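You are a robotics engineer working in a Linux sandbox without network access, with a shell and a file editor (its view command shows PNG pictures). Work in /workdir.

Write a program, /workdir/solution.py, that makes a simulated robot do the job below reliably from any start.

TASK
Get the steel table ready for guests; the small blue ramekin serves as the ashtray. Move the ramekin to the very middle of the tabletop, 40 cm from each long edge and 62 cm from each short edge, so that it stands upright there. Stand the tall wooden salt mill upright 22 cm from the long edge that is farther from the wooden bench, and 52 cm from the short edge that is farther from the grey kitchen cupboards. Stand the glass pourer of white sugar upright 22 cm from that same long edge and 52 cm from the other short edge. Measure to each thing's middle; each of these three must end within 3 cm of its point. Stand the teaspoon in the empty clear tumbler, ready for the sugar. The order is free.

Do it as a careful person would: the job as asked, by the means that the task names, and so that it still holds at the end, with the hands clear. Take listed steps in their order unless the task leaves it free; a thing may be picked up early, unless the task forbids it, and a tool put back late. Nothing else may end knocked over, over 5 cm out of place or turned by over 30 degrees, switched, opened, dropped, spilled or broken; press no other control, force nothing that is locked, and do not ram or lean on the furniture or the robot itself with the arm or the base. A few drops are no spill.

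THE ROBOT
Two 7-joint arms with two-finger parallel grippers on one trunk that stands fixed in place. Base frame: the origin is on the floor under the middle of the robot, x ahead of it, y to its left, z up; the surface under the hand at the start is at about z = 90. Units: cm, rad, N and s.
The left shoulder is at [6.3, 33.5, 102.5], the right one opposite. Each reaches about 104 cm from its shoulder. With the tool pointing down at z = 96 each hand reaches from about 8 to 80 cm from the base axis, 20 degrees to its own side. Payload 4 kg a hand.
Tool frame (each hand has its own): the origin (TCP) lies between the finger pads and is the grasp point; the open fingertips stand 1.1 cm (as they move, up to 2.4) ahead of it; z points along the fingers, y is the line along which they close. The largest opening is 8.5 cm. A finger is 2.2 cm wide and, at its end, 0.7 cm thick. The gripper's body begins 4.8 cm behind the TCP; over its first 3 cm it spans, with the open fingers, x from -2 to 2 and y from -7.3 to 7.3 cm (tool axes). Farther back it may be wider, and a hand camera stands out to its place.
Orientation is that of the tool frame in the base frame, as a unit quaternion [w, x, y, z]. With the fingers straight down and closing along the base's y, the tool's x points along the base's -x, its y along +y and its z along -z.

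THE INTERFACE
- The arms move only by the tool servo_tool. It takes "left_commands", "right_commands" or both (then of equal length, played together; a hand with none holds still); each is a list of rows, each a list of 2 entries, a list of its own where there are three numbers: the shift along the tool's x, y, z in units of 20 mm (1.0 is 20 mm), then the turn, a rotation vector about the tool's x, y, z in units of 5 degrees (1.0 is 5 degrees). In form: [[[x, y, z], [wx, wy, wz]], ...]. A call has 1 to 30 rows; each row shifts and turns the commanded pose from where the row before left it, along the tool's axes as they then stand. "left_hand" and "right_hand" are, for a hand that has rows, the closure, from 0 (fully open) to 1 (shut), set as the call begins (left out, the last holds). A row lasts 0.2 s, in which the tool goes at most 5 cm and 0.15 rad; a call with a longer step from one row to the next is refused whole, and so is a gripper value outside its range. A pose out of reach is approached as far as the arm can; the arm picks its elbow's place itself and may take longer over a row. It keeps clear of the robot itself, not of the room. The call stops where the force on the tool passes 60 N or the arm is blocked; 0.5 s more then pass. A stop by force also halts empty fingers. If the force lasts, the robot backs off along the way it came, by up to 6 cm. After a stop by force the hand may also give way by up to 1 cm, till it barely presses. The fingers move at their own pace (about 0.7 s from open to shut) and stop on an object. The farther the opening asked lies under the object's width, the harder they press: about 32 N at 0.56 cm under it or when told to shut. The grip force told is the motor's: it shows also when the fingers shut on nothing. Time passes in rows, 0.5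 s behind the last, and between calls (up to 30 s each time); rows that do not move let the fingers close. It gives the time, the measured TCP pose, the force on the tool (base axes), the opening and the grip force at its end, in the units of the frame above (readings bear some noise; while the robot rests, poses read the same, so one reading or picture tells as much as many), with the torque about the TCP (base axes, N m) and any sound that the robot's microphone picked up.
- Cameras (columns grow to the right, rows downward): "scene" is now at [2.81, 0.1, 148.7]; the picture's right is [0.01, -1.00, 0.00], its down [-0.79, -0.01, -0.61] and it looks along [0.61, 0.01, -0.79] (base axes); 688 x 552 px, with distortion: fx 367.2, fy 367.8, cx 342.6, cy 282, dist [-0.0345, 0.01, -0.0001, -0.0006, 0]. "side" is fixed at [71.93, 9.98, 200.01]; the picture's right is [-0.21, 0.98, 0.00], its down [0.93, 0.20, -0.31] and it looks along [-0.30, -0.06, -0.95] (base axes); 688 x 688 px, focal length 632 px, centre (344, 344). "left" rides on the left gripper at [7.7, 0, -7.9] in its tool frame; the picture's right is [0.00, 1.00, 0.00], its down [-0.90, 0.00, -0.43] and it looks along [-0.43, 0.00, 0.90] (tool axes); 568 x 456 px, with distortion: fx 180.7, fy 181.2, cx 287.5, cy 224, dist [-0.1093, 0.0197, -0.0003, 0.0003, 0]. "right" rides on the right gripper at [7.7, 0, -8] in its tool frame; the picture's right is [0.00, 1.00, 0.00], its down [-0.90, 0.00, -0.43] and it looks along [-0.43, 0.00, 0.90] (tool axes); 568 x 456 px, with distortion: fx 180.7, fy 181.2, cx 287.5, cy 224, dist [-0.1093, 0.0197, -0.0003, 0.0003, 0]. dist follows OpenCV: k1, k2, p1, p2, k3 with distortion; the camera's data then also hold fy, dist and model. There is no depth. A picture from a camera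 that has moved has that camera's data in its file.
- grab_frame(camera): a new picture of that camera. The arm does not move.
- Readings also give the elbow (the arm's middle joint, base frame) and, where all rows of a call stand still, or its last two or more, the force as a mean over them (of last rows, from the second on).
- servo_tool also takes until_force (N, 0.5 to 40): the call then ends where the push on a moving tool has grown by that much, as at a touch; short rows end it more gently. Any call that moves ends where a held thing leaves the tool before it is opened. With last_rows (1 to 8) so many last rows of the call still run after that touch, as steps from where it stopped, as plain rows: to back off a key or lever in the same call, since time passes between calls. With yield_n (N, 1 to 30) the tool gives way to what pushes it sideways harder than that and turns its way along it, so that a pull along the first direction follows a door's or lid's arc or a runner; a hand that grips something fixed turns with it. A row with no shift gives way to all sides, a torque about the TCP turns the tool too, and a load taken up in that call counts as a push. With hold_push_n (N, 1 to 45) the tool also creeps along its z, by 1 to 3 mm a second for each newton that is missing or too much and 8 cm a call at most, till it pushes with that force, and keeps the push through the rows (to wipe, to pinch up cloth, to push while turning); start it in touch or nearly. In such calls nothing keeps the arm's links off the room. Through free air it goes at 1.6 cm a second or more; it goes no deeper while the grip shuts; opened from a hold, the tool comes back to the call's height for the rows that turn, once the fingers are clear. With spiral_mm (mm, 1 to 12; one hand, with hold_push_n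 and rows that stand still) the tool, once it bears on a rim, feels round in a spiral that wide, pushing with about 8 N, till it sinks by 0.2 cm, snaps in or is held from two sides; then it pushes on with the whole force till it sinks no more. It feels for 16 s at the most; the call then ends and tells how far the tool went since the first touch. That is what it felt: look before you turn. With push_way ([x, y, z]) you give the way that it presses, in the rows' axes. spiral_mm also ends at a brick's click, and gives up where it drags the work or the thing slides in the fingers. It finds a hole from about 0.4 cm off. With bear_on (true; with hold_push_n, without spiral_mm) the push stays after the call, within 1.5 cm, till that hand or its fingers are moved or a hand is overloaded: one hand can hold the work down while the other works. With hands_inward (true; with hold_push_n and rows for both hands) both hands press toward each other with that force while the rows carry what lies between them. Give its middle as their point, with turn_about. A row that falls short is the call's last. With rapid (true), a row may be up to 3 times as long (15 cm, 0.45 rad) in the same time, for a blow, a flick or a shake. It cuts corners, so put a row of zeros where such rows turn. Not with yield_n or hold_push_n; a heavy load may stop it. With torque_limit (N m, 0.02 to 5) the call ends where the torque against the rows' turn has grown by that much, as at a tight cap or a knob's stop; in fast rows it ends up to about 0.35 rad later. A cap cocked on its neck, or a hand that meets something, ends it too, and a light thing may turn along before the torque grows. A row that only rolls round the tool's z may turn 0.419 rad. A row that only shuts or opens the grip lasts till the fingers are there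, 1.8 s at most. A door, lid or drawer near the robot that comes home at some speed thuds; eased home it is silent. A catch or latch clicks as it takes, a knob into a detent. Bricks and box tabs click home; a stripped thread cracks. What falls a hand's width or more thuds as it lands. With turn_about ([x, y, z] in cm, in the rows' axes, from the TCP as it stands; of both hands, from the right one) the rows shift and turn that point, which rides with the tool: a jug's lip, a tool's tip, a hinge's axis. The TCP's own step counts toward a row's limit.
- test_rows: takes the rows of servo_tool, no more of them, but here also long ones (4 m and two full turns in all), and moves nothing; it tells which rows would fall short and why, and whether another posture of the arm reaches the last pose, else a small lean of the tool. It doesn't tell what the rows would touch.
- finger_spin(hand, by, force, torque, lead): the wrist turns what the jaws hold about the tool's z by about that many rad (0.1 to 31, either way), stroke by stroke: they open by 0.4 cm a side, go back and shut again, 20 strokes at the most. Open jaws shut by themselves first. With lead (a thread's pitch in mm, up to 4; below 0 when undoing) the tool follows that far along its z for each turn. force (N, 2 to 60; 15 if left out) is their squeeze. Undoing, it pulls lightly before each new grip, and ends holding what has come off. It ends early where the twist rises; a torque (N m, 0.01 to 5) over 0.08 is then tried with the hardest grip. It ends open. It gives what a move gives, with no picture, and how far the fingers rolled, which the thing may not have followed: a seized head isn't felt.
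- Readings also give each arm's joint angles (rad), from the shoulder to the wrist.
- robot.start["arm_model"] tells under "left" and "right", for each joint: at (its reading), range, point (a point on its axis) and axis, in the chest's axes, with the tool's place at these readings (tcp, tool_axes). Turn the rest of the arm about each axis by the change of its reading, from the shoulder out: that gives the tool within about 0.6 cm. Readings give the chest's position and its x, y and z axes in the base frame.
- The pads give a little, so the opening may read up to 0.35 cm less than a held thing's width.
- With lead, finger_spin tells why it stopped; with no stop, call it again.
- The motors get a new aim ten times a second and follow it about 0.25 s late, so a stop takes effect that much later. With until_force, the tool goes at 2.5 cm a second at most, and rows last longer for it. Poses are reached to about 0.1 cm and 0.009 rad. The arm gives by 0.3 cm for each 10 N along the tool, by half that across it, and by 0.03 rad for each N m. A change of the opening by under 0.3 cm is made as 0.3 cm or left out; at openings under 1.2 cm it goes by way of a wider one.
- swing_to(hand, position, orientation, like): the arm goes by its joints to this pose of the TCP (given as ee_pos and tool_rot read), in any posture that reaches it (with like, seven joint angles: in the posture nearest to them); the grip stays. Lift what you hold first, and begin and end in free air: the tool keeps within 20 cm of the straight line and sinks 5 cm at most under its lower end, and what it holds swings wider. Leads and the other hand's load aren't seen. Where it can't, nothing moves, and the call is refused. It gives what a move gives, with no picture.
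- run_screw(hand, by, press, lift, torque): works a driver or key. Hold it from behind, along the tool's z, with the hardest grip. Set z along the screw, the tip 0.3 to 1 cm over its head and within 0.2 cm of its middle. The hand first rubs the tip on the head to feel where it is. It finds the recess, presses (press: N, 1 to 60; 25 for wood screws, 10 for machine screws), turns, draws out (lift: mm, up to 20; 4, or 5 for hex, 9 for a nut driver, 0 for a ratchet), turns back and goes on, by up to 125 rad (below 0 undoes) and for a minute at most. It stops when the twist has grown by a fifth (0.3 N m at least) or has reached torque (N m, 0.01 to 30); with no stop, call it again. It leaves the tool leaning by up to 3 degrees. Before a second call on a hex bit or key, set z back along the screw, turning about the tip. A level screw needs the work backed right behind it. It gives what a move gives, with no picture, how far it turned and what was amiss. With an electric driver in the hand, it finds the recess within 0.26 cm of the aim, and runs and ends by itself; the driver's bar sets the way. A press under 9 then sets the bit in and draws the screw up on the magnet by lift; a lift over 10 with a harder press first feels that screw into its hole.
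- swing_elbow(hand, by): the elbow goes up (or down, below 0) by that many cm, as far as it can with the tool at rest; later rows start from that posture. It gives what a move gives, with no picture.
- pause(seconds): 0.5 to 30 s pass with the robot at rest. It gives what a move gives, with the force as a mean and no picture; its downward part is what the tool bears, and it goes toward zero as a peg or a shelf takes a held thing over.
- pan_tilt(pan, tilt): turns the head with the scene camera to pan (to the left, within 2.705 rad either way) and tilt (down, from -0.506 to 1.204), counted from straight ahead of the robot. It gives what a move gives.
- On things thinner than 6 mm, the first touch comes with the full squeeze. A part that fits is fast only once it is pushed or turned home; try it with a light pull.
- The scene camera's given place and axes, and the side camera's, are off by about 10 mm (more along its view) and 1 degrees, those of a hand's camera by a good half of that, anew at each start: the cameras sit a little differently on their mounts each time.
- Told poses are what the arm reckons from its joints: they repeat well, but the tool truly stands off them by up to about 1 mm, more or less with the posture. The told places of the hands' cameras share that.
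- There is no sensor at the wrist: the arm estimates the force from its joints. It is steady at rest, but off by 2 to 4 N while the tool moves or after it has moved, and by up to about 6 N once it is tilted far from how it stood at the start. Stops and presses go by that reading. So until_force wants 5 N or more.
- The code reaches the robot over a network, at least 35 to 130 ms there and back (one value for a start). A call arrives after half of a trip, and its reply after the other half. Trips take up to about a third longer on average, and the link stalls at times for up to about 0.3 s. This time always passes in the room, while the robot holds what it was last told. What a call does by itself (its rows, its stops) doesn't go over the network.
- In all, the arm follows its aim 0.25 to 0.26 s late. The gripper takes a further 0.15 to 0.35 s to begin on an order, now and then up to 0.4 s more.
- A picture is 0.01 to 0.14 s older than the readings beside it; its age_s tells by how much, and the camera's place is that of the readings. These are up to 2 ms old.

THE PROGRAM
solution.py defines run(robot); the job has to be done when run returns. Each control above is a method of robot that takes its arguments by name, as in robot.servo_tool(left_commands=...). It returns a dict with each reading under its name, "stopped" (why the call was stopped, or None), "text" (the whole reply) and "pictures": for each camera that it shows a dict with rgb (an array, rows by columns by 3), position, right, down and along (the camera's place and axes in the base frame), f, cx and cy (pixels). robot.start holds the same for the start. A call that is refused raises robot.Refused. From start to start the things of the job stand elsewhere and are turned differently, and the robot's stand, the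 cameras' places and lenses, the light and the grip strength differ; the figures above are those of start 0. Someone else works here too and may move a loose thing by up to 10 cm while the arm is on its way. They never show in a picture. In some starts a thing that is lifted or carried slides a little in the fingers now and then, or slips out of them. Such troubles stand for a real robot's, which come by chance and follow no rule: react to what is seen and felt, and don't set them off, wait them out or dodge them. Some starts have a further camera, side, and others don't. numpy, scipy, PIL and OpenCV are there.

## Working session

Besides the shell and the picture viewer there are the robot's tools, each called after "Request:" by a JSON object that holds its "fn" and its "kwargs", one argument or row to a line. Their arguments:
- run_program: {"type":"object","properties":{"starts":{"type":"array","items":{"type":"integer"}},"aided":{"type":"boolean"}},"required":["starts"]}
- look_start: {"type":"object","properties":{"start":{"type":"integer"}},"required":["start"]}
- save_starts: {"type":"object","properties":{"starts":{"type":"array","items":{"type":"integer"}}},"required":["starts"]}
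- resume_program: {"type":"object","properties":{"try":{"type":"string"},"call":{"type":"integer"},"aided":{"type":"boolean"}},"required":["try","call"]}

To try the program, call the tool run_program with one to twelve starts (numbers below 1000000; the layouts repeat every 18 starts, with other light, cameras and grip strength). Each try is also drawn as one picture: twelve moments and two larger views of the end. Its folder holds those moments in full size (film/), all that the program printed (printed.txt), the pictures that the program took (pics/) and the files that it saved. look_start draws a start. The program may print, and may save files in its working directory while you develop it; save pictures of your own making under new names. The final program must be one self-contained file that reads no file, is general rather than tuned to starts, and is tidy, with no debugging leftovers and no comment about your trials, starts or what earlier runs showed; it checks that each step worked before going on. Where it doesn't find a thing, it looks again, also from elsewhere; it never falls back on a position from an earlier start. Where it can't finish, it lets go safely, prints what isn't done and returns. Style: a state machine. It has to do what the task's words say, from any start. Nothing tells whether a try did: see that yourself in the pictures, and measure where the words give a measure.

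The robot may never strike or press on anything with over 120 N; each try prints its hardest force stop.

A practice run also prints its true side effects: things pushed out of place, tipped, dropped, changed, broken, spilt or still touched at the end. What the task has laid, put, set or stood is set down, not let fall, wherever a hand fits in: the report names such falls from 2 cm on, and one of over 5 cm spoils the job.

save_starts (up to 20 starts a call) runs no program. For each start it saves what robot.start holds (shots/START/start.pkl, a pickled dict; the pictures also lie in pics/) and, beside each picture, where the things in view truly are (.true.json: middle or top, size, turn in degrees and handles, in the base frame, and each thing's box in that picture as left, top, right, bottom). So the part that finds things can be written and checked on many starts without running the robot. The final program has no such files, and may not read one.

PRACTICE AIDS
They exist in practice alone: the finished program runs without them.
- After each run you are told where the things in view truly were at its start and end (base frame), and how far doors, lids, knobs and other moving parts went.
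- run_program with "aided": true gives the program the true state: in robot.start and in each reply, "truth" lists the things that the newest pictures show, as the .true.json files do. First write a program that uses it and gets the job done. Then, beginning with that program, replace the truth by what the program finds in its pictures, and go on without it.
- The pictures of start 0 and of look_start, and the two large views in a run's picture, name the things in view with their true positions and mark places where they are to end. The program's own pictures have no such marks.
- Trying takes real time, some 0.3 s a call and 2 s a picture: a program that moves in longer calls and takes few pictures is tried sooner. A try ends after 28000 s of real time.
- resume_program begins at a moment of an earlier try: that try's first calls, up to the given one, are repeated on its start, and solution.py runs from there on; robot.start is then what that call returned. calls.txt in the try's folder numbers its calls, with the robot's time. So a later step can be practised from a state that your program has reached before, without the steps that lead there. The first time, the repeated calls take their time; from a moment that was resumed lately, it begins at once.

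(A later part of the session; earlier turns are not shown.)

```bash
cd /workdir && cat dev/p3_arms.py dev/p4_plan.py
```

```text
# ---------------------------------------------------------------- the arms

def tool_axes(poses):
    """Rotation matrices of tool poses."""
    yaw, lean = poses[..., 3], poses[..., 4:5]
    ahead = np.stack([np.cos(yaw), np.sin(yaw), np.zeros_like(yaw)], -1)
    x, z = np.cos(lean) * ahead + np.sin(lean) * UP, np.sin(lean) * ahead - np.cos(lean) * UP
    return np.stack([x, np.cross(z, x), z], -1)


def shifted(pose, offset):
    return np.concatenate([pose[:3] + offset, pose[3:]])


def backed_off(pose, distance):
    return shifted(pose, -distance * tool_axes(pose)[:, 2])


def fingertip(opening):
    """How far the fingertips stand ahead of the TCP."""
    return math.sqrt(5.7 ** 2 - (opening / 2 - 0.52) ** 2) - 3.25


def hand_balls(opening):
    """Balls (x, y, z, radius) in the tool frame that cover fingers, gripper, cameras and wrist."""
    tip, half = fingertip(opening), opening / 2
    pairs = [(0, half + 0.5, tip - 1.0, 1.2), (0, half + 0.9, tip - 3.0, 1.4), (0, half + 1.5, tip - 5.3, 1.8),
             (0, 3.9 + 0.18 * opening, -7, 2.1), (0, 1.8, -7, 2.4), (5, 2.7, -16, 2.8)]
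    singles = [(0, 0, -10, 4.3), (0, 0, -14, 4.6), (0, 0, -19, 5), (0, 0, -24, 5), (0, 0, -30, 5.5), (8, 0, -9, 2.6)]
    return np.array([(x, sign * y, z, r) for x, y, z, r in pairs for sign in (-1, 1)] + singles, float)


def placed(balls, poses):
    """Base-frame centres of tool-frame balls."""
    return poses[..., None, :3] + balls[:, :3] @ np.swapaxes(tool_axes(poses), -1, -2)


class Arm:
    """One arm: its readings, a model of its reach, and its moves."""

    def __init__(self, link, name):
        self.link, self.name, self.side = link, name, 1 if name == "left" else -1
        model = link.robot.start["arm_model"][name]
        shoulder, elbow, wrist = (np.array(model["point"][k]) for k in (1, 3, 5))
        self.shoulder = shoulder + link.readings["chest position"]
        self.lengths = [np.linalg.norm(a - b) for a, b in ((shoulder, elbow), (elbow, wrist), (wrist, model["tcp"]))]
        self.yaw = -self.side * math.pi
        self.park = np.array([25, 60 * self.side, 122, 0.95 * self.side, 0.2])

    @property
    def opening(self):
        return self.link.readings[self.name + "_width"]

    @property
    def axes(self):
        w, x, y, z = self.link.readings[self.name + "_tool_rot"]
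        return Rotation.from_quat([x, y, z, w]).as_matrix()

    @property
    def pose(self):
        axes = self.axes
        yaw = self.yaw + wrap(math.atan2(axes[0, 1], -axes[1, 1]) - self.yaw)
        lean = math.atan2(axes[:, 2] @ heading(yaw), -axes[2, 2])
        return np.array([*self.link.readings[self.name + "_ee_pos"], yaw, lean])

    def balls(self):
        """Balls in the base frame that cover the whole arm as it stands."""
        hand = hand_balls(self.opening)
        centres, elbow = placed(hand, self.pose), np.array(self.link.readings[self.name + "_elbow"])
        wrist = backed_off(self.pose, self.lengths[2])[:3]
        links = np.concatenate([np.linspace(self.shoulder, elbow, 9), np.linspace(elbow, wrist, 8)])
        return np.column_stack([np.concatenate([centres, links]), np.append(hand[:, 3], [6.0] * len(links))])

    def strain(self, poses):
        """How near the joints come to their ends along paths of poses, elbow up: 0 is easy, above 1 out of reach."""
        upper, fore, hand = self.lengths
        axes = tool_axes(poses)
        line = poses[..., :3] - hand * axes[..., 2] - self.shoulder
        span = np.linalg.norm(line, axis=-1, keepdims=True)
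        along = line / span
        hinge = unit(np.cross(UP, along))
        rise = np.arccos(np.clip((upper ** 2 + span ** 2 - fore ** 2) / (2 * upper * span), -1, 1))
        forearm = unit(line - upper * (np.cos(rise) * along + np.sin(rise) * np.cross(along, hinge)))
        bend = np.cross(forearm, axes[..., 2])

        def turn(start, end, about):
            angle = np.arctan2(np.sum(np.cross(start, end) * about, -1), np.sum(start * end, -1))
            return np.abs(np.unwrap(angle, axis=-1))

        pitch = np.arctan2(np.linalg.norm(bend, axis=-1), np.sum(forearm * axes[..., 2], -1))
        ranges = ((span[..., 0], 66, 72.3), (span[..., 0], 32, 25.5), (np.hypot(line[..., 0], line[..., 1]), 20, 8),
                  (pitch, 1.7, 2.03), (pitch, 0.5, 0.12), (turn(hinge, bend, forearm), 1.5, 2.7),
                  (turn(bend, -axes[..., 1], axes[..., 2]), 2.2, 2.95))
        return np.max([np.maximum((value - easy) / (end - easy), 0) for value, easy, end in ranges], (0, -1))

    def rows(self, poses):
        """The servo rows that lead from the measured pose through the given ones."""
        rows, place, axes = [], self.pose[:3], self.axes
        for pose, next_axes in zip(poses, tool_axes(poses)):
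            turn = Rotation.from_matrix(axes.T @ next_axes).as_rotvec()
            rows.append([((pose[:3] - place) @ axes / 2).tolist(), (turn / math.radians(5)).tolist()])
            place, axes = pose[:3], next_axes
        return rows

    def can_follow(self, waypoints):
        """Asks the robot whether the arm gets through the waypoints."""
        poses, last = [], self.pose
        for pose in waypoints:
            poses += list(np.linspace(last, pose, 2 + int(np.abs(pose - last)[3:].max() / 0.6))[1:])
            last = pose
        try:
            reply = self.link.robot.test_rows(**{self.name + "_commands": self.rows(np.array(poses[:30]))})
        except self.link.robot.Refused:
            return True
        return "would fall short" not in reply["text"]

    def move(self, goal, step=FREE_STEP, **options):
        return self.link.move({self: goal}, step, **options)

    def set_opening(self, opening):
        closure = float(np.clip(1 - opening / WIDE_OPEN, 0, 1))
        self.link.call("servo_tool", **{self.name + "_commands": [[[0, 0, 0], [0, 0, 0]]], self.name + "_hand": closure})


class Link:
    """The robot, with its latest readings."""

    def __init__(self, robot):
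        self.robot, self.readings = robot, dict(robot.start)
        self.mounts = {camera: np.zeros(6) for camera in ("left", "right", "scene")}
        self.arms = [Arm(self, "left"), Arm(self, "right")]

    def call(self, control, **arguments):
        reply = getattr(self.robot, control)(**arguments)
        self.readings.update(reply)
        return reply

    def view(self, camera):
        picture = self.call("grab_frame", camera=camera)["pictures"][camera]
        return View(camera, picture, self.mounts, self.readings.get(camera + "_width", WIDE_OPEN))

    def move(self, goals, step=FREE_STEP, **options):
        """Moves arms straight to their goal poses, easing in and out. Returns why that stopped, or None."""
        def rows_needed():
            gaps = [goal - arm.pose for arm, goal in goals.items()]
            return max(max(np.linalg.norm(g[:3]) / step, np.linalg.norm(g[3:]) / 0.085) for g in gaps)

        for calls_left in range(math.ceil((rows_needed() + 0.01) / 28), 0, -1):
            count = min(math.ceil(rows_needed() / calls_left) + 2, 30)
            speed = np.minimum(np.minimum(np.arange(count), np.arange(count)[::-1]) + 1, 3)
            shares = np.cumsum(speed)[:, None] / speed.sum() / calls_left
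            rows = {arm.name + "_commands": arm.rows(arm.pose + shares * (goal - arm.pose)) for arm, goal in goals.items()}
            expected = {arm: arm.pose[3] + (goal[3] - arm.pose[3]) / calls_left / 2 for arm, goal in goals.items()}
            stopped = self.call("servo_tool", **rows, **options)["stopped"]
            for arm, yaw in expected.items():
                arm.yaw = yaw
                arm.yaw = arm.pose[3]
            if stopped:
                return stopped
        gaps = [goal - arm.pose for arm, goal in goals.items()]
        return "fell short" if any(np.linalg.norm(g[:3]) > 1.0 or np.abs(g[3:]).max() > 0.06 for g in gaps) else None


# ---------------------------------------------------------------- planning

@dataclass(frozen=True)
class Grip:
    """A way to hold a thing: the hand's lean, and which wall (ramekin) or which way round (spoon)."""
    lean: float
    side: int = 1


@dataclass
class Plan:
    name: str
    arm: Arm
    grip: Grip
    grasp: np.ndarray
    release: np.ndarray
    goal: np.ndarray
    cost: float
    approach: list = None
    carry: list = None


def grips_for(name):
    if name == SPOON:
        return [Grip(math.radians(lean), side) for lean in SPOON_LEANS for side in (1, -1)]
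    sides = (1, -1) if name == RAMEKIN else (1,)
    return [Grip(math.radians(lean), side) for lean in (12, 20, 28, 36) for side in sides]


def standing_pose(name, grip, xy, yaw, table):
    """The tool's pose while it holds a thing that stands at xy."""
    height, aside = GRIP_POINTS[name]
    offset = grip.side * aside * heading(yaw + math.pi / 2)
    return np.array([xy[0] + offset[0], xy[1] + offset[1], table.z + height, yaw, grip.lean])


def spoon_grasp(grip, spoon, table):
    """The tool's pose with the fingertips on the table, either side of the handle's end."""
    tip, sin, cos = fingertip(0.8), math.sin(grip.lean), math.cos(grip.lean)
    place = np.append(spoon.xy, table.z) + (SPOON_HOLD - tip * sin + SPOON_CORNER * sin) * heading(spoon.yaw)
    return np.array([*place + (tip * cos + 1.1 * sin) * UP, spoon.yaw + (grip.side < 0) * math.pi, grip.side * grip.lean])


def spoon_in_hand(grip):
    """The spoon's tip and its direction in the tool frame."""
    grasp = spoon_grasp(grip, Sighting(0, 0), Table(0, 0, 0, 0))
    axes = tool_axes(grasp)
    return (np.array([7.0, 0, 0.9]) - grasp[:3]) @ axes, axes[0]


def spoon_release(grip, tumbler_xy, azimuth, slant, table):
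    """The tool's pose with the spoon's tip on the tumbler's bottom and its handle slanting toward the azimuth."""
    lean = math.pi / 2 - grip.lean - slant
    pose = np.array([0, 0, 0, azimuth + (grip.side > 0) * math.pi, -grip.side * lean])
    tip = np.append(tumbler_xy, table.z + TUMBLER_BOTTOM) - 4.0 * math.tan(slant) * heading(azimuth)
    return shifted(pose, tip - tool_axes(pose) @ spoon_in_hand(grip)[0])


def load_balls(name, grip):
    """Balls in the tool frame that cover the held thing."""
    if name == SPOON:
        tip, way = spoon_in_hand(grip)
        return np.array([[*tip - back * way, radius] for back, radius in ((1, 1.2), (3, 1.4), (5.5, 0.7), (8, 0.7))])
    shape, pose = SHAPES[name], standing_pose(name, grip, (0, 0), 0.0, Table(0, 0, 0, 0))
    points = np.array([(shape.radius - 0.8) * heading(turn) + height * UP for turn in np.arange(8) * math.pi / 4
                       for height in np.linspace(1, shape.height - 1, int(shape.height / 4) + 1)])
    return np.column_stack([(points - pose[:3]) @ tool_axes(pose), np.ones(len(points))])


def entry_pose(name, grip, release):
    """From where the held thing goes straight to its release pose."""
    if name != SPOON:
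        return shifted(release, CARRY_HEIGHTS[0] * UP)
    way = tool_axes(release) @ spoon_in_hand(grip)[1]
    return shifted(release, unit(UP - way) * (SHAPES[TUMBLER].height + 2.5))


def sampled(waypoints, count):
    """Evenly spaced poses along each leg of paths given as arrays (..., waypoint, 5)."""
    shares = np.linspace(0, 1, count)[:, None]
    legs = waypoints[..., :-1, None, :] * (1 - shares) + waypoints[..., 1:, None, :] * shares
    return legs.reshape(waypoints.shape[:-2] + (-1, 5))


class Planner:
    """Chooses hand, grip and ways that keep the arm within its reach and everything clear of other things."""

    def __init__(self, table, things, clutter, spoon_home, least_gap):
        self.table, self.things, self.clutter = table, things, clutter
        self.spoon_home, self.least_gap = spoon_home, least_gap

    def gap(self, points, without):
        """The distance from points to the nearest thing or clutter."""
        gap = self.clutter.distance(points) - min(self.least_gap, 0) * 2
        for name, sighting in self.things.items():
            if name not in without:
                gap = np.minimum(gap, body_distance(name, sighting, self.table, points))
                if name == TUMBLER and self.spoon_home:
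                    gap = np.minimum(gap, body_distance(name, sighting, self.table, points - 5 * UP) - 2)
        return gap

    def cost(self, arm, waypoints, balls, without=(), count=12):
        """The cost of paths (..., waypoint, 5); infinite where they can't be taken."""
        poses = sampled(np.asarray(waypoints), count)
        centres = placed(balls, poses)
        gaps = np.min(self.gap(centres, without) - balls[:, 3], -1)
        body = balls[:, 3] > 2
        gaps = np.minimum(gaps, np.min(centres[..., body, 2] - balls[body, 3], -1) - self.table.z + 0.5)
        tight, strain = np.maximum(4 - gaps, 0) ** 2, arm.strain(poses)
        cost = tight.max(-1) + tight.mean(-1) + 6 * strain ** 2
        return np.where((gaps.min(-1) < self.least_gap) | (strain > 1), np.inf, cost)

    def travel(self, arm, goal, without=()):
        """Waypoints for the empty hand from where it is to a pose, over the top of everything; None if there are none."""
        start, balls, routes = arm.pose, hand_balls(WIDE_OPEN), []
        for turns, level, eased in itertools.product((-1, 0, 1), self.table.z + np.array([27, 23, 18]), (0, 1)):
            end = np.array([*goal[:3], start[3] + wrap(goal[3] - start[3]) + turns * 2 * math.pi, goal[4]])
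            rise, sink = (shifted(pose, max(level - pose[2], 0) * UP) for pose in (start, end))
            for pose in (rise, sink)[:2 * eased]:
                pose[4] += 0.3 * unit(pose[:2] - arm.shoulder[:2]) @ heading(pose[3])[:2]
            half = (rise + sink) / 2
            for place, lean in itertools.product((half[:3], [42, 20 * arm.side, level]), (half[4], 0.0, 0.35, -0.35)):
                routes.append([start, rise, np.array([*place, half[3], lean]), sink, end])
        routes = np.array(routes)
        legs = np.diff(routes, axis=1)
        costs = (self.cost(arm, routes, balls, without) + 0.03 * np.linalg.norm(legs[..., :3], axis=-1).sum(-1)
                 + 0.5 * np.abs(legs[..., 3:]).sum((1, 2)) + 0.3 * np.maximum(self.table.z + 27 - routes[:, 2, 2], 0))
        return simplified(routes[costs.argmin()])[1:] if np.isfinite(costs.min()) else None

    def carry(self, plan):
        """The cheapest way from the grasp to the entry pose, as low as it can be, and its cost."""
        name, grasp = plan.name, plan.grasp
        balls = np.concatenate([hand_balls(HELD_WIDTHS[name][1]), load_balls(name, plan.grip)])
        corners = np.stack(np.meshgrid(np.arange(-35.0, 0, 7), np.arange(-49.0, 50, 7), [0.0]), -1).reshape(-1, 3)
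        entry = entry_pose(name, plan.grip, plan.release)
        corners = np.vstack([(grasp[:2] + entry[:2]) / 2, self.table.to_base(corners)[:, :2]])
        first, second = (np.linalg.norm(corners - pose[:2], axis=1) + 0.1 for pose in (grasp, entry))
        detour = first + second - first[0] - second[0]
        corners, first, second, detour = (values[detour < 30] for values in (corners, first, second, detour))
        best = np.inf, None
        for lift, turns in itertools.product(CARRY_HEIGHTS, (0, -1, 1)):
            yaw = grasp[3] + wrap(entry[3] - grasp[3]) + turns * 2 * math.pi
            base = LIFT_COSTS[name] * (lift - CARRY_HEIGHTS[0]) + abs(yaw - grasp[3])
            if base >= best[0] or abs(yaw - grasp[3]) > 5.5:
                continue
            end = np.append(entry[:3], [yaw, entry[4]])
            rise, sink = shifted(grasp, lift * UP), shifted(end, max(grasp[2] + lift - end[2], 0) * UP)
            middles = rise + (sink - rise) * (first / (first + second))[:, None]
            middles[:, :2] = corners
            routes = np.array([[rise, middle, sink] for middle in middles])
            costs = self.cost(plan.arm, routes, balls, (name,), 18) + base + 0.2 * detour + 0.5 * (detour > 0)
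            costs += self.cost(plan.arm, [[shifted(grasp, CARRY_HEIGHTS[0] * UP), rise], [sink, end]], balls, (name,)).max() / 4
            if costs.min() < best[0]:
                best = costs.min(), simplified([*routes[costs.argmin()], end])
        return best

    def ends(self, name, arm, grip, goal):
        """The grasps and the releases of one grip, each as (costs, poses)."""
        sighting, yaws = self.things[name], np.radians(np.arange(0, 360, 15))
        if name == SPOON:
            grasps = [spoon_grasp(grip, sighting, self.table)]
            releases = [spoon_release(grip, goal, yaw, slant, self.table) for yaw in yaws for slant in SPOON_SLANTS]
        else:
            grasps, releases = ([standing_pose(name, grip, xy, yaw, self.table) for yaw in yaws] for xy in (sighting.xy, goal))
        hand = hand_balls(OPENINGS[name])
        grasp_costs = self.cost(arm, [[backed_off(p, HOVER), p] for p in grasps], hand, (name,), 6)
        release_costs = self.cost(arm, [[backed_off(p, HOVER), p, entry_pose(name, grip, p)] for p in releases],
                                  hand, (name, TUMBLER) if name == SPOON else (name,), 6)
        if name == SPOON:
            release_costs += self.cost(arm, [[p, entry_pose(name, grip, p)] for p in releases], hand[4:], (name,), 6) / 2
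        return (grasp_costs, grasps), (release_costs, releases)

    def plan(self, name, goal, arms, grips=None):
        """The best whole plan for taking a thing to a goal, or None."""
        if name != SPOON:
            column = np.append(goal, self.table.z) + np.arange(1, SHAPES[name].height, 2)[:, None] * UP
            if self.gap(column, (name,)).min() - SHAPES[name].radius < self.least_gap:
                return None
        drafts = []
        for arm, grip in itertools.product(arms, grips or grips_for(name)):
            (grasp_costs, grasps), (release_costs, releases) = self.ends(name, arm, grip, goal)
            turn = np.abs(wrap(np.array(grasps)[:, None, 3] - np.array(releases)[:, 3]))
            costs = grasp_costs[:, None] + release_costs + grip_cost(name, grip)
            for index in np.argsort(costs + turn, None)[:9:4]:
                i, j = np.unravel_index(index, costs.shape)
                if np.isfinite(costs[i, j]):
                    drafts.append(Plan(name, arm, grip, grasps[i], releases[j], goal, costs[i, j]))
        plans = []
        for draft in sorted(drafts, key=lambda d: d.cost)[:16]:
            if len(plans) >= 5:
                break
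            draft.approach = self.travel(draft.arm, backed_off(draft.grasp, HOVER))
            if draft.approach is not None:
                draft.grasp[3] = draft.approach[-1][3]
                cost, draft.carry = self.carry(draft)
                if draft.carry is not None:
                    draft.cost, draft.release = draft.cost + cost, np.append(draft.release[:3], draft.carry[-1][3:])
                    plans.append(draft)
        for plan in sorted(plans, key=lambda p: p.cost):
            if plan.arm.can_follow([*plan.approach, plan.grasp, *plan.carry, plan.release, backed_off(plan.release, HOVER)]):
                return plan
        return None


def grip_cost(name, grip):
    if name == SPOON:
        return 0.0
    return 10 * (grip.lean - 0.4) ** 2


def simplified(waypoints):
    """Drops the waypoints that lie on the straight way between their neighbours."""
    kept = [waypoints[0]]
    for pose, following in zip(waypoints[1:], waypoints[2:]):
        line = np.linspace(kept[-1], following, 201)
        if np.abs((line - pose) * [1, 1, 1, 20, 20]).max(1).min() > 0.3:
            kept.append(pose)
    return kept + [waypoints[-1]]
```

```bash
cd /workdir && cat dev/p5_job.py dev/debug.py
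```

```text
# ---------------------------------------------------------------- the job

class State(Enum):
    MEASURE = auto()
    SURVEY = auto()
    LOOK_AGAIN = auto()
    CHOOSE = auto()
    APPROACH = auto()
    AIM = auto()
    GRIP = auto()
    CARRY = auto()
    SET_DOWN = auto()
    WITHDRAW = auto()
    FINISH = auto()
    END = auto()


class Job:
    """The state machine; each state's method does one step, checks it and returns the next state."""

    def __init__(self, robot):
        self.link = Link(robot)
        self.arms = self.link.arms
        self.table = self.cloud = self.clutter = self.plan = None
        self.things, self.spoon_home = {}, False
        self.tries = dict.fromkeys((RAMEKIN, SPOON, MILL, POURER), 0)
        self.extra_looks = 0

    def run(self):
        state = State.MEASURE
        for _ in range(400):
            if state is State.END:
                return
            debug(self, state)
            state = getattr(self, state.name.lower())()

    # -- seeing

    def evidence(self, view):
        evidence = Evidence(view, self.table)
        for arm in self.arms:
            if arm.name != view.camera:
                evidence.hide_balls(arm.balls())
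        return evidence

    def update(self, evidences, skip=()):
        """Brings every thing's sighting up to date; forgets those that are plainly gone."""
        for name in (MILL, RAMEKIN, POURER, TUMBLER, SPOON):
            if name in skip or (name == SPOON and self.spoon_home):
                continue
            sighting = self.locate(name, evidences)
            debug(self, name, sighting)
            if sighting is None:
                self.things.pop(name, None)
                continue
            self.things[name] = sighting
            if name != TUMBLER:
                for evidence in evidences:
                    evidence.hide(hull_points(name, sighting, self.table))

    def locate(self, name, evidences):
        known, shown = self.things.get(name), 1.0
        if known:
            shown = score_poses(name, evidences, known.pose[None], known.lying)[1][0]
            near = refine(name, evidences, known.pose, known.lying, 0.4)
            if near.score > FOUND[name]:
                return near
        spots = np.stack(np.meshgrid(np.arange(-39.5, 30, 0.6), np.arange(-61.5, 62, 0.6), [0.0]), -1).reshape(-1, 3)
        spots = self.table.to_base(spots)
        if self.clutter:
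            spots = spots[self.clutter.distance(spots + UP) > 0]
        if shown < 1:
            spots = spots[np.linalg.norm(spots[:, :2] - known.xy, axis=1) < 16]
        found = search(name, evidences, spots[:, :2], name == SPOON, 0.6)[0]
        if found.score > FOUND[name]:
            return found
        if known and (shown < 1 or near.score > 0.7 * FOUND[name]):
            return known
        return None

    def goal(self, name):
        return self.things[TUMBLER].xy if name == SPOON else self.table.to_base([*GOALS[name], 0])[:2]

    def is_done(self, name, tolerance):
        if name == SPOON:
            return self.spoon_home
        sighting = self.things.get(name)
        return bool(sighting and not sighting.lying and np.linalg.norm(sighting.xy - self.goal(name)) < tolerance)

    def planner(self, least_gap=0.6):
        return Planner(self.table, self.things, self.clutter, self.spoon_home, least_gap)

    # -- moving

    def travel(self, arm, goal):
        route = self.planner(-1.0).travel(arm, goal)
        if route is None:
            route = [shifted(arm.pose, max(self.table.z + 27 - arm.pose[2], 0) * UP), goal]
        return self.follow(arm, route)

    def follow(self, arm, route, step=FREE_STEP):
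        for pose in route:
            stopped = arm.move(pose, step)
            debug(self, "move", pose, stopped)
            if stopped:
                return stopped
        return None

    def both(self, x, y, z, yaw, lean):
        return self.link.move({arm: np.array([x, y * arm.side, z, yaw * arm.side, lean]) for arm in self.arms})

    # -- states

    def measure(self):
        link = self.link
        views = [View(arm.name, link.robot.start["pictures"][arm.name], link.mounts) for arm in self.arms]
        for stop in SURVEY_STOPS:
            self.both(*stop)
            views += [link.view(arm.name) for arm in self.arms]
        link.move({arm: arm.park for arm in self.arms})
        link.call("pan_tilt", pan=0.0, tilt=0.9)
        views.append(link.view("scene"))
        self.table, confirmed = fit_table(views, guess_table(views[-1]), link.mounts)
        debug(self, "table", self.table.middle, self.table.yaw, confirmed, link.mounts)
        self.cloud = np.concatenate([stereo_points(views[4 + k], [views[6 + k], views[8 + k]], self.table) for k in (0, 1)])
        self.update([self.evidence(views[-1])])
        return State.CHOOSE

    def survey(self):
        for arm in self.arms:
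            if np.linalg.norm(arm.pose[:3] - arm.park[:3]) > 3:
                self.travel(arm, arm.park)
        self.update([self.evidence(self.link.view("scene"))])
        return State.CHOOSE

    def look_again(self):
        return State.FINISH

    def choose(self):
        if len(self.things) + self.spoon_home < 5:
            return State.LOOK_AGAIN
        if self.clutter is None:
            self.clutter = Clutter(self.cloud, self.things, self.table)
        waiting = [name for name, tries in self.tries.items() if tries < 4 and not self.is_done(name, 1.6)]
        for least_gap in (0.6, -0.5):
            plans = []
            for name in waiting:
                plan = self.planner(least_gap).plan(name, self.goal(name), self.arms)
                plans += [plan] if plan else []
                if plan and plan.cost < 20:
                    break
            if plans:
                self.plan = min(plans, key=lambda p: p.cost)
                self.tries[self.plan.name] += 1
                debug(self, self.plan)
                return State.APPROACH
        return State.FINISH

    def approach(self):
        return State.SURVEY if self.follow(self.plan.arm, self.plan.approach) else State.AIM

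    def aim(self):
        plan, arm = self.plan, self.plan.arm
        before = self.things[plan.name]
        close = self.evidence(self.link.view(arm.name))
        sighting = self.locate(plan.name, [close])
        debug(self, "close", sighting)
        if sighting is None:
            return State.SURVEY
        self.things[plan.name] = sighting
        if np.linalg.norm(sighting.xy - before.xy) > 1.5:
            return State.SURVEY
        if plan.name == SPOON:
            grasp = spoon_grasp(plan.grip, sighting, self.table)
            plan.grasp = np.append(grasp[:3], [plan.grasp[3] + wrap(grasp[3] - plan.grasp[3]), grasp[4]])
        else:
            plan.grasp = standing_pose(plan.name, plan.grip, sighting.xy, plan.grasp[3], self.table)
        return State.GRIP

    def grip(self):
        plan, arm = self.plan, self.plan.arm
        arm.set_opening(OPENINGS[plan.name])
        if plan.name == SPOON:
            arm.move(shifted(plan.grasp, 1.0 * UP), 1.0)
            stopped = arm.move(shifted(plan.grasp, -0.8 * UP), 0.12, until_force=6)
            debug(self, "touch", plan.grasp, stopped)
            self.link.call("pause", seconds=0.5)
            debug(self, "rest")
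        else:
            arm.move(backed_off(plan.grasp, 6.0))
            stopped = arm.move(plan.grasp, 0.5, until_force=9)
            debug(self, "down", plan.grasp, stopped)
        self.link.view(arm.name)
        arm.set_opening(0)
        debug(self, "shut")
        self.link.view(arm.name)
        return State.CARRY

    def carry(self):
        plan, arm = self.plan, self.plan.arm
        stopped = self.follow(arm, plan.carry, CARRY_STEP)
        self.link.view(arm.name)
        self.link.view("scene")
        if stopped:
            return State.WITHDRAW
        return State.SET_DOWN

    def set_down(self):
        plan, arm = self.plan, self.plan.arm
        if plan.name == SPOON:
            stopped = arm.move(plan.release, 0.6)
            debug(self, "in", plan.release, stopped)
            stopped = arm.move(shifted(plan.release, -1.5 * UP), 0.15, until_force=5)
            self.link.view(arm.name)
            self.link.view("scene")
            self.spoon_home = True
            del self.things[SPOON]
        else:
            stopped = arm.move(shifted(plan.release, -0.4 * UP), 0.25, until_force=7)
            self.things[plan.name] = Sighting(*plan.goal)
        debug(self, "set", plan.release, stopped)
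        return State.WITHDRAW

    def withdraw(self):
        plan, arm = self.plan, self.plan.arm
        arm.set_opening(OPENINGS[plan.name])
        self.follow(arm, [backed_off(arm.pose, HOVER)], 1.5)
        arm.set_opening(WIDE_OPEN)
        self.update([self.evidence(self.link.view(arm.name))], skip=[n for n in self.things if n != plan.name])
        return State.SURVEY

    def finish(self):
        for name in self.tries:
            print(name, "done" if self.is_done(name, 2.5) else "not done")
        return State.END


def run(robot):
    Job(robot).run()


def debug(job, *what):
    np.set_printoptions(precision=2, suppress=True, linewidth=220)
    def short(w):
        if isinstance(w, Sighting): return "(%.2f %.2f %.0f %s s%.2f)" % (w.x, w.y, math.degrees(w.yaw), "L" if w.lying else "", w.score)
        if isinstance(w, Plan): return "PLAN %s %s lean %.0f side %d cost %.1f grasp %s release %s carry %s" % (w.name, w.arm.name, math.degrees(w.grip.lean), w.grip.side, w.cost, w.grasp, w.release, [str(c) for c in w.carry])
        return str(w)
    r = job.link.readings
    tail = ""
    if job.plan and isinstance(what[0], str) and what[0] not in (MILL, RAMEKIN, POURER, TUMBLER, SPOON):
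        n = job.plan.arm.name
        tail = "| at %s F %s w %s g %s" % (job.plan.arm.pose, r[n + "_wrist_force"], r[n + "_width"], r[n + "_gripper_force"])
    extra = [l for l in r.get("text", "").split("\n") if "sound" in l or "heard" in l or "out of reach" in l]
    print("%6.1f" % r["time"], *[short(w) for w in what], tail, *extra)
```

```bash
cd /workdir && cat dev/data.py dev/replay.py dev/t_plan.py dev/t_spoon.py dev/crop.py dev/t_clut.py; cat runs/005_start0/printed.txt | cut -c1-260; ls runs/005_start0 runs/005_start0/pics
```

```text
import pickle, glob, os, sys, numpy as np
def lib(parts=('p0_head','p1_camera','p2_things')):
    g={'__name__':'__main__'}
    for p in parts:
        f=f'/workdir/dev/{p}.py'
        if os.path.exists(f): exec(compile(open(f).read(),f,'exec'),g)
    return g
def truth(s):
    import json
    T={}
    for f in glob.glob(f'/workdir/shots/{s%18}/pics/*.true.json'):
        for t in json.load(open(f))['things']: T[t['name']]=t
    return T
STARTS=[19,20,21,23,25,26,29,32,33,34]
def log(s): return pickle.load(open(f'/workdir/runs/004_start{s}/log.pkl','rb'))
from data import *; import json
from PIL import Image
ALL=('p0_head','p1_camera','p2_things','p3_arms','p4_plan','p5_job')
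def pic(path):
    d=json.load(open(path[:-4]+'.json')); d['rgb']=np.array(Image.open(path).convert('RGB')); return d
def load_run(G,run):
    fs=[f for f in sorted(glob.glob(f'/workdir/runs/{run}/pics/*.png')) if 'side' not in f and not f.endswith('000_scene.png')]
    mounts={c:np.zeros(6) for c in ('left','right','scene')}
    V=[G['View'](f.split('_')[-1][:-4],pic(f),mounts) for f in fs[:11]]
    t,ok=G['fit_table'](V,G['guess_table'](V[10]),mounts)
    return fs,V,t,mounts
def things(G,s):
    T=truth(s); return {n:G['Sighting'](*T[n]['centre'][:2],np.radians(T[n]['yaw']),n=='teaspoon') for n in ('salt mill','ramekin','sugar pourer','tumbler','teaspoon')}
from data import *; import time
G=lib(('p0_head','p1_camera','p2_things','p3_arms','p4_plan')); globals().update(G)
np.set_printoptions(precision=1,suppress=True,linewidth=200)
class Rb:
    Refused=RuntimeError
    def test_rows(s,**k): return {'text':''}
for s in eval(sys.argv[1]):
    T=truth(s); t=Table(*T['steel table']['top'][:2],0,90.)
    rb=Rb(); rb.start=pickle.load(open(f'/workdir/shots/{s%18}/start.pkl','rb')); link=Link(rb)
    for a in link.arms:
        q=Rotation.from_matrix(tool_axes(a.park)).as_quat(); link.readings[a.name+'_ee_pos']=a.park[:3]; link.readings[a.name+'_tool_rot']=[q[3],*q[:3]]; a.yaw=a.park[3]
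    th={n:Sighting(*T[n]['centre'][:2],np.radians(T[n]['yaw']),n==SPOON) for n in (MILL,RAMEKIN,POURER,TUMBLER,SPOON)}
    rng=np.random.default_rng(0); a=rng.uniform(0,7,20000); r=np.sqrt(rng.uniform(0,1,20000)); c=np.c_[np.cos(a),np.sin(a),0*a]
    pts=t.to_base(np.vstack([c*11.8+(3.5,20.4,8),c*r[:,None]*11+(-8,41,18),rng.uniform((1,-56,3),(32,-11,3.1),(60000,3))]))
    cl=Clutter(pts,th,t); home=False; out=[]; todo=[RAMEKIN,SPOON,MILL,POURER]; t0=time.time()
    while todo:
        P=Planner(t,th,cl,home,0.6); best=None
        for n in todo:
            goal=th[TUMBLER].xy if n==SPOON else t.to_base([*GOALS[n],0])[:2]
            p=P.plan(n,goal,link.arms)
            if p and (best is None or p.cost<best.cost): best=p
            if p and p.cost<20: break
        if best is None: out.append('STUCK '+str(todo)); break
        p=best; todo.remove(p.name)
        out.append(f"{p.name[:3]} {p.arm.name[0]} l{np.degrees(p.grip.lean):.0f}/{p.grip.side} y{np.degrees(p.grasp[3]):.0f}>{np.degrees(p.release[3]):.0f} up{p.carry[0][2]-p.grasp[2]:.0f} n{len(p.carry)} c{p.cost:.0f}")
        if p.name==SPOON: del th[SPOON]; home=True
        else: th[p.name]=Sighting(*p.goal)
    print(s,' | '.join(out),round(time.time()-t0))
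from data import *; import time
G=lib(('p0_head','p1_camera','p2_things','p3_arms','p4_plan')); globals().update(G)
np.set_printoptions(precision=1,suppress=True,linewidth=200)
class Rb:
    Refused=RuntimeError
    def test_rows(s,**k): return {'text':''}
for s in eval(sys.argv[1]):
    T=truth(s); t=Table(*T['steel table']['top'][:2],0,90.)
    rb=Rb(); rb.start=pickle.load(open(f'/workdir/shots/{s%18}/start.pkl','rb')); link=Link(rb)
    for a in link.arms:
        q=Rotation.from_matrix(tool_axes(a.park)).as_quat(); link.readings[a.name+'_ee_pos']=a.park[:3]; link.readings[a.name+'_tool_rot']=[q[3],*q[:3]]; a.yaw=a.park[3]
    th={n:Sighting(*T[n]['centre'][:2],np.radians(T[n]['yaw']),n==SPOON) for n in (TUMBLER,SPOON)}
    P=Planner(t,th,Clutter(np.array([[100,0,92.]]),{},t),False,0.6)
    for arm in link.arms[::-1]:
      for g in grips_for(SPOON):
        (gc,gs),(rc,rs)=P.ends(SPOON,arm,g,th[TUMBLER].xy)
        tr=P.travel(arm,backed_off(gs[0],HOVER))
        p=P.plan(SPOON,th[TUMBLER].xy,[arm],[g])
        if np.isfinite(rc).any(): print(s,arm.name,round(np.degrees(g.lean)),g.side,gc,round(rc.min(),1),np.isfinite(rc).sum(),tr is not None,p and round(p.cost))
import sys
from PIL import Image
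run=sys.argv[1]; ims=[]
for f in sys.argv[2:]:
    im=Image.open(f'/workdir/runs/{run}/pics/{f}.png').convert('RGB')
    ims.append(im.resize((374,300)) if 'scene' in f else im.crop((137,130,437,410)).resize((321,300)))
W=Image.new('RGB',(min(4,len(ims))*374,300*((len(ims)+3)//4)))
for i,im in enumerate(ims): W.paste(im,(i%4*374,i//4*300))
W.save('/tmp/a.png')
from replay import *; import time
G=lib(ALL); globals().update(G)
ims=[]
for run in sys.argv[1:]:
    fs,V,t,mounts=load_run(G,run); t0=time.time()
    cloud=np.concatenate([stereo_points(V[4+k],[V[6+k],V[8+k]],t) for k in (0,1)]); dt=time.time()-t0
    H=Clutter(cloud,things(G,int(run.split('start')[1])),t).heights
    im=cv2.applyColorMap((H*10).astype(np.uint8),cv2.COLORMAP_TURBO)[::-1,::-1,::-1].copy()
    im=cv2.resize(im,None,fx=2,fy=2,interpolation=0)
    cv2.circle(im,(155-41,111-7),24,(255,255,255)); cv2.circle(im,(155,111),9,(255,255,255)); cv2.rectangle(im,(31,31),(279,191),(255,255,255))
    ims.append(im); print(len(cloud),round(dt,1),end='; ')
while len(ims)%4 and len(ims)>4: ims.append(0*ims[0])
Image.fromarray(np.vstack([np.hstack(ims[i:i+4]) for i in range(0,len(ims),4)])).save('/tmp/a.png')
   0.0 State.MEASURE 
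  18.6 table [70.39  0.28 89.95] -0.0005497953588989049 True {'left': array([ 0.17, -0.31, -1.31, -0.  , -0.  ,  0.01]), 'right': array([ 0.19,  0.18, -0.89, -0.  , -0.  , -0.  ]), 'scene': array([ 1.13,  0.51,  0.17,  0.01, -0.  , -0.01])} 
  18.6 salt mill (54.65 -22.81 0  s0.75) 
  18.6 ramekin (52.34 0.66 0  s0.76) 
  18.6 sugar pourer (38.34 43.27 0  s0.80) 
  18.6 tumbler (34.40 -33.15 0  s0.88) 
  18.6 teaspoon (39.79 6.37 -49 L s0.62) 
  18.6 State.CHOOSE 
  18.6 PLAN ramekin right lean 20 side 1 cost 3.9 grasp [49.41  3.6  94.15  0.79  0.35] release [66.8   2.35 94.15  1.05  0.35] carry ['[49.41  3.6  97.15  0.79  0.35]', '[66.8   2.35 97.15  1.05  0.35]'] 
  18.6 State.APPROACH 
  36.5 move [ 47.23   1.42 112.95   0.79   0.35] None | at [ 47.45   1.45 113.2    0.78   0.35] F [-0.6, 0.2, -0.3] w 8.53 g 0.0
  38.3 move [ 47.23   1.42 102.61   0.79   0.35] None | at [ 47.36   1.31 102.51   0.79   0.36] F [0.1, 1.1, 0.2] w 8.53 g 0.1
  38.3 State.AIM 
  38.3 close (52.14 0.61 0  s0.93) | at [ 47.36   1.31 102.51   0.79   0.36] F [0.1, 1.1, 0.2] w 8.53 g 0.1
  38.3 State.GRIP 
  44.5 down [49.21  3.55 94.15  0.79  0.35] None | at [49.26  3.51 94.11  0.79  0.36] F [-0.5, 0.4, -0.2] w 3.59 g 0.0
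  46.0 shut | at [49.31  3.56 94.38  0.79  0.36] F [-1.7, -0.9, 1.8] w 0.81 g 31.9
  46.0 State.CARRY 
  47.5 move [49.41  3.6  97.15  0.79  0.35] None | at [49.32  3.59 96.95  0.79  0.34] F [-1.1, 0.8, -4.2] w 0.76 g 31.5
  50.5 move [66.8   2.35 97.15  1.05  0.35] None | at [66.77  2.3  97.08  1.05  0.35] F [-2.8, 1.5, -5.2] w 0.76 g 31.3
  50.5 State.SET_DOWN 
  54.4 set [66.8   2.35 94.15  1.05  0.35] stopped in row 15 (right hand): the force on the tool changed by as much as was asked; the commanded pose now lies on the row's line, as far along as the tool got | at [66.85  2.39 94.48  1.04  0.35] F [-0.9, 0.9, -0.
  54.4 State.WITHDRAW 
  58.2 move [ 65.32  -0.25 102.94   1.05   0.35] None | at [ 65.23  -0.38 102.97   1.04   0.35] F [-0.7, 0.6, -0.6] w 3.65 g 0.2
  59.9 ramekin (70.44 0.93 0  s0.93) 
  59.9 State.SURVEY 
  61.8 move [ 65.22  -0.36 112.95   1.05   0.61] None | at [ 65.2   -0.44 112.99   1.04   0.61] F [-0.9, -1.3, -2.8] w 8.53 g 0.1
  65.4 move [ 45.11 -30.18 117.47   0.05   0.35] None | at [ 45.18 -30.16 117.46   0.05   0.36] F [-1.5, 1.8, 0.1] w 8.53 g 0.1
  68.8 move [ 25.   -60.   122.    -0.95   0.5 ] None | at [ 24.98 -60.01 122.01  -0.95   0.5 ] F [-1.7, 2.2, 1.7] w 8.53 g 0.1
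  70.6 move [ 25.   -60.   122.    -0.95   0.2 ] None | at [ 25.09 -59.98 122.04  -0.95   0.2 ] F [-0.9, 0.5, 0.5] w 8.53 g 0.0
  70.6 salt mill (54.65 -22.81 0  s0.74) 
  70.6 ramekin (70.79 0.98 0  s0.78) 
  70.6 sugar pourer (38.39 43.32 0  s0.80) 
  70.6 tumbler (34.35 -33.25 0  s0.88) 
  70.6 teaspoon (39.89 6.27 -48 L s0.68) 
  70.6 State.CHOOSE 
  70.6 PLAN salt mill right lean 20 side 1 cost 0.0 grasp [ 54.65 -22.81 105.15   0.52   0.35] release [ 52.4   10.29 105.15   0.52   0.35] carry ['[ 54.65 -22.81 108.15   0.52   0.35]', '[ 52.4   10.29 108.15   0.52   0.35]'] 
  70.6 State.APPROACH 
  76.0 move [ 51.99 -24.35 113.61   0.52   0.35] None | at [ 51.94 -24.36 113.48   0.52   0.35] F [-1.8, 0.6, 0.0] w 8.53 g 0.1
  76.0 State.AIM 
  76.0 close (54.55 -22.81 0  s0.84) | at [ 51.94 -24.36 113.48   0.52   0.35] F [-1.8, 0.6, 0.0] w 8.53 g 0.1
  76.0 State.GRIP 
  81.5 down [ 54.55 -22.81 105.15   0.52   0.35] None | at [ 54.54 -22.82 105.12   0.52   0.35] F [0.9, 0.4, 0.7] w 8.53 g 0.0
  83.8 shut | at [ 54.53 -22.81 105.14   0.52   0.35] F [0.4, 0.6, 1.2] w 4.72 g 31.3
  83.8 State.CARRY 
  85.8 move [ 54.65 -22.81 108.15   0.52   0.35] None | at [ 54.66 -22.83 108.15   0.52   0.35] F [-1.4, 1.1, -3.4] w 4.72 g 31.4
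  90.6 move [ 52.4   10.29 108.15   0.52   0.35] None | at [ 52.3   10.27 108.12   0.53   0.35] F [-1.4, 1.3, -2.1] w 4.72 g 30.8
  90.6 State.SET_DOWN 
  92.7 set [ 52.4   10.29 105.15   0.52   0.35] stopped in row 6 (right hand): the force on the tool changed by as much as was asked; the commanded pose now lies on the row's line, as far along as the tool got | at [ 52.31  10.31 107.66   0.52   0.35] F [-0.2,
  92.7 State.WITHDRAW 
  96.3 move [ 49.61   8.75 116.1    0.52   0.35] None | at [ 49.68   8.78 116.09   0.52   0.35] F [-0.1, -0.1, -2.0] w 8.53 g 0.1
  97.1 salt mill (52.55 10.19 0  s0.84) 
  97.1 State.SURVEY 
 102.9 move [ 25.   -60.   122.    -0.95   0.2 ] None | at [ 24.9  -59.87 122.43  -0.95   0.2 ] F [-1.6, 0.0, 0.5] w 8.53 g 0.1
 102.9 salt mill (52.50 10.09 0  s0.79) 
 102.9 ramekin (70.79 0.93 0  s0.79) 
 102.9 sugar pourer (38.34 43.27 0  s0.81) 
 102.9 tumbler (34.40 -33.20 0  s0.88) 
 102.9 teaspoon (39.84 6.22 -51 L s0.66) 
 102.9 State.CHOOSE 
 102.9 PLAN sugar pourer left lean 20 side 1 cost 8.0 grasp [ 38.34  43.27 101.15   0.     0.35] release [ 52.39  -9.71 101.15   0.     0.35] carry ['[ 38.34  43.27 104.15   0.     0.35]', '[ 42.4   14.29 104.15   0.     0.35]', '[ 52.39  -9.71 104.15   0.    
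 102.9 State.APPROACH 
 107.0 move [ 35.26  43.27 112.95   0.     0.35] None | at [ 35.3   43.21 112.94  -0.     0.35] F [0.0, -2.1, -0.6] w 8.53 g 0.0
 108.4 move [ 35.26  43.27 109.61   0.     0.35] None | at [ 35.25  43.29 109.55   0.     0.35] F [0.1, -0.9, 0.4] w 8.53 g 0.1
 108.4 State.AIM 
 108.4 close (38.19 43.12 0  s0.91) | at [ 35.25  43.29 109.55   0.     0.35] F [0.1, -0.9, 0.4] w 8.53 g 0.1
 108.4 State.GRIP 
 114.1 down [ 38.19  43.12 101.15   0.     0.35] None | at [ 38.16  43.06 101.2    0.     0.35] F [-1.3, -0.6, 1.0] w 8.53 g 0.0
 116.1 shut | at [ 38.17  43.07 101.21   0.     0.35] F [-1.8, -0.3, 0.5] w 5.89 g 31.5
 116.1 State.CARRY 
 117.6 move [ 38.34  43.27 104.15   0.     0.35] None | at [ 38.39  43.2  104.14   0.     0.35] F [0.3, 0.6, -5.4] w 5.89 g 31.4
 122.1 move [ 42.4   14.29 104.15   0.     0.35] None | at [ 42.28  14.32 104.09   0.     0.34] F [1.1, 0.9, -3.8] w 5.89 g 31.2
 126.3 move [ 52.39  -9.71 104.15   0.     0.35] None | at [ 52.39  -9.66 104.14  -0.     0.35] F [0.3, -1.3, -4.8] w 5.89 g 32.0
 126.3 State.SET_DOWN 
 130.5 set [ 52.39  -9.71 101.15   0.     0.35] stopped in row 16 (left hand): the force on the tool changed by as much as was asked; the commanded pose now lies on the row's line, as far along as the tool got | at [ 52.41  -9.65 101.22   0.     0.35] F [0.0, 
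 130.5 State.WITHDRAW 
 134.1 move [ 49.34  -9.65 109.7    0.     0.35] None | at [ 49.28  -9.72 109.67  -0.     0.35] F [-0.9, -0.7, 0.7] w 8.48 g 0.0
 134.9 sugar pourer (52.44 -9.51 0  s0.85) 
 134.9 State.SURVEY 
 136.5 move [ 49.28  -9.71 112.95  -0.     0.35] None | at [ 49.2   -9.67 113.07   0.     0.35] F [0.7, 0.0, -1.9] w 8.48 g 0.0
 142.3 move [ 25.    60.   122.     0.95   0.2 ] None | at [ 25.06  60.1  121.64   0.95   0.19] F [2.7, -0.7, 0.2] w 8.48 g 0.0
 142.3 salt mill (52.45 10.09 0  s0.78) 
 142.3 ramekin (70.79 0.93 0  s0.79) 
 142.3 sugar pourer (51.94 -9.31 0  s0.74) 
 142.3 tumbler (34.35 -33.20 0  s0.88) 
 142.3 teaspoon (39.89 6.17 -51 L s0.63) 
 142.3 State.CHOOSE 
 142.3 State.FINISH 
ramekin done
teaspoon not done
salt mill done
sugar pourer done
runs/005_start0:
calls.txt
film
film.png
pics
printed.txt
solution.py

runs/005_start0/pics:
000_left.json
000_left.png
000_right.json
000_right.png
000_scene.json
000_scene.png
000_side.json
000_side.png
002_left.json
002_left.png
003_right.json
003_right.png
007_left.json
007_left.png
008_right.json
008_right.png
010_left.json
010_left.png
011_right.json
011_right.png
013_left.json
013_left.png
014_right.json
014_right.png
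018_scene.json
018_scene.png
024_right.json
024_right.png
029_right.json
029_right.png
031_right.json
031_right.png
035_right.json
035_right.png
036_scene.json
036_scene.png
042_right.json
042_right.png
049_scene.json
049_scene.png
053_right.json
053_right.png
058_right.json
058_right.png
060_right.json
060_right.png
064_right.json
064_right.png
065_scene.json
065_scene.png
071_right.json
071_right.png
074_scene.json
074_scene.png
079_left.json
079_left.png
083_left.json
083_left.png
086_left.json
086_left.png
091_left.json
091_left.png
092_scene.json
092_scene.png
098_left.json
098_left.png
102_scene.json
102_scene.png
```

View /workdir/start0/pics/000_scene.png

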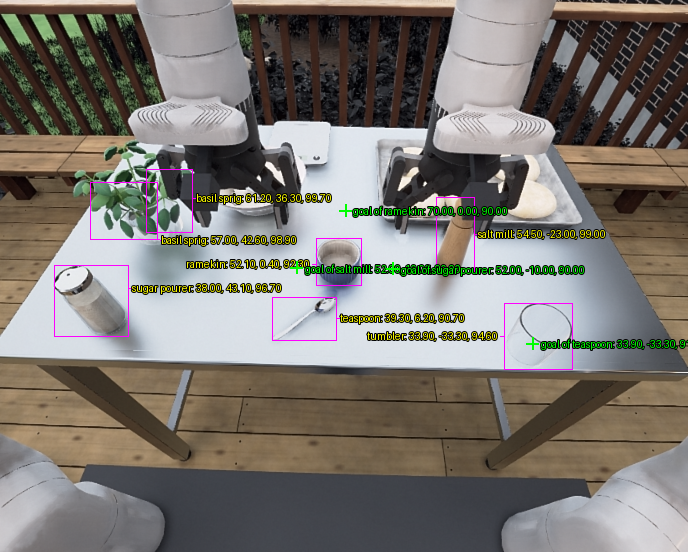

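```bash
cd /workdir && grep -n "test_rows" runs/005_start0/calls.txt | cut -c1-200 | head -20; sed -n 1,3p runs/005_start0/calls.txt | cut -c1-300; cd dev && python3 t_clut.py 005_start0
```

```text
16:16 31.3 s test_rows
40:40 71.4 s test_rows
60:60 103.6 s test_rows
1 4.8 s servo_tool
2 4.9 s grab_frame
3 5.0 s grab_frame
45411 3.2; 
```

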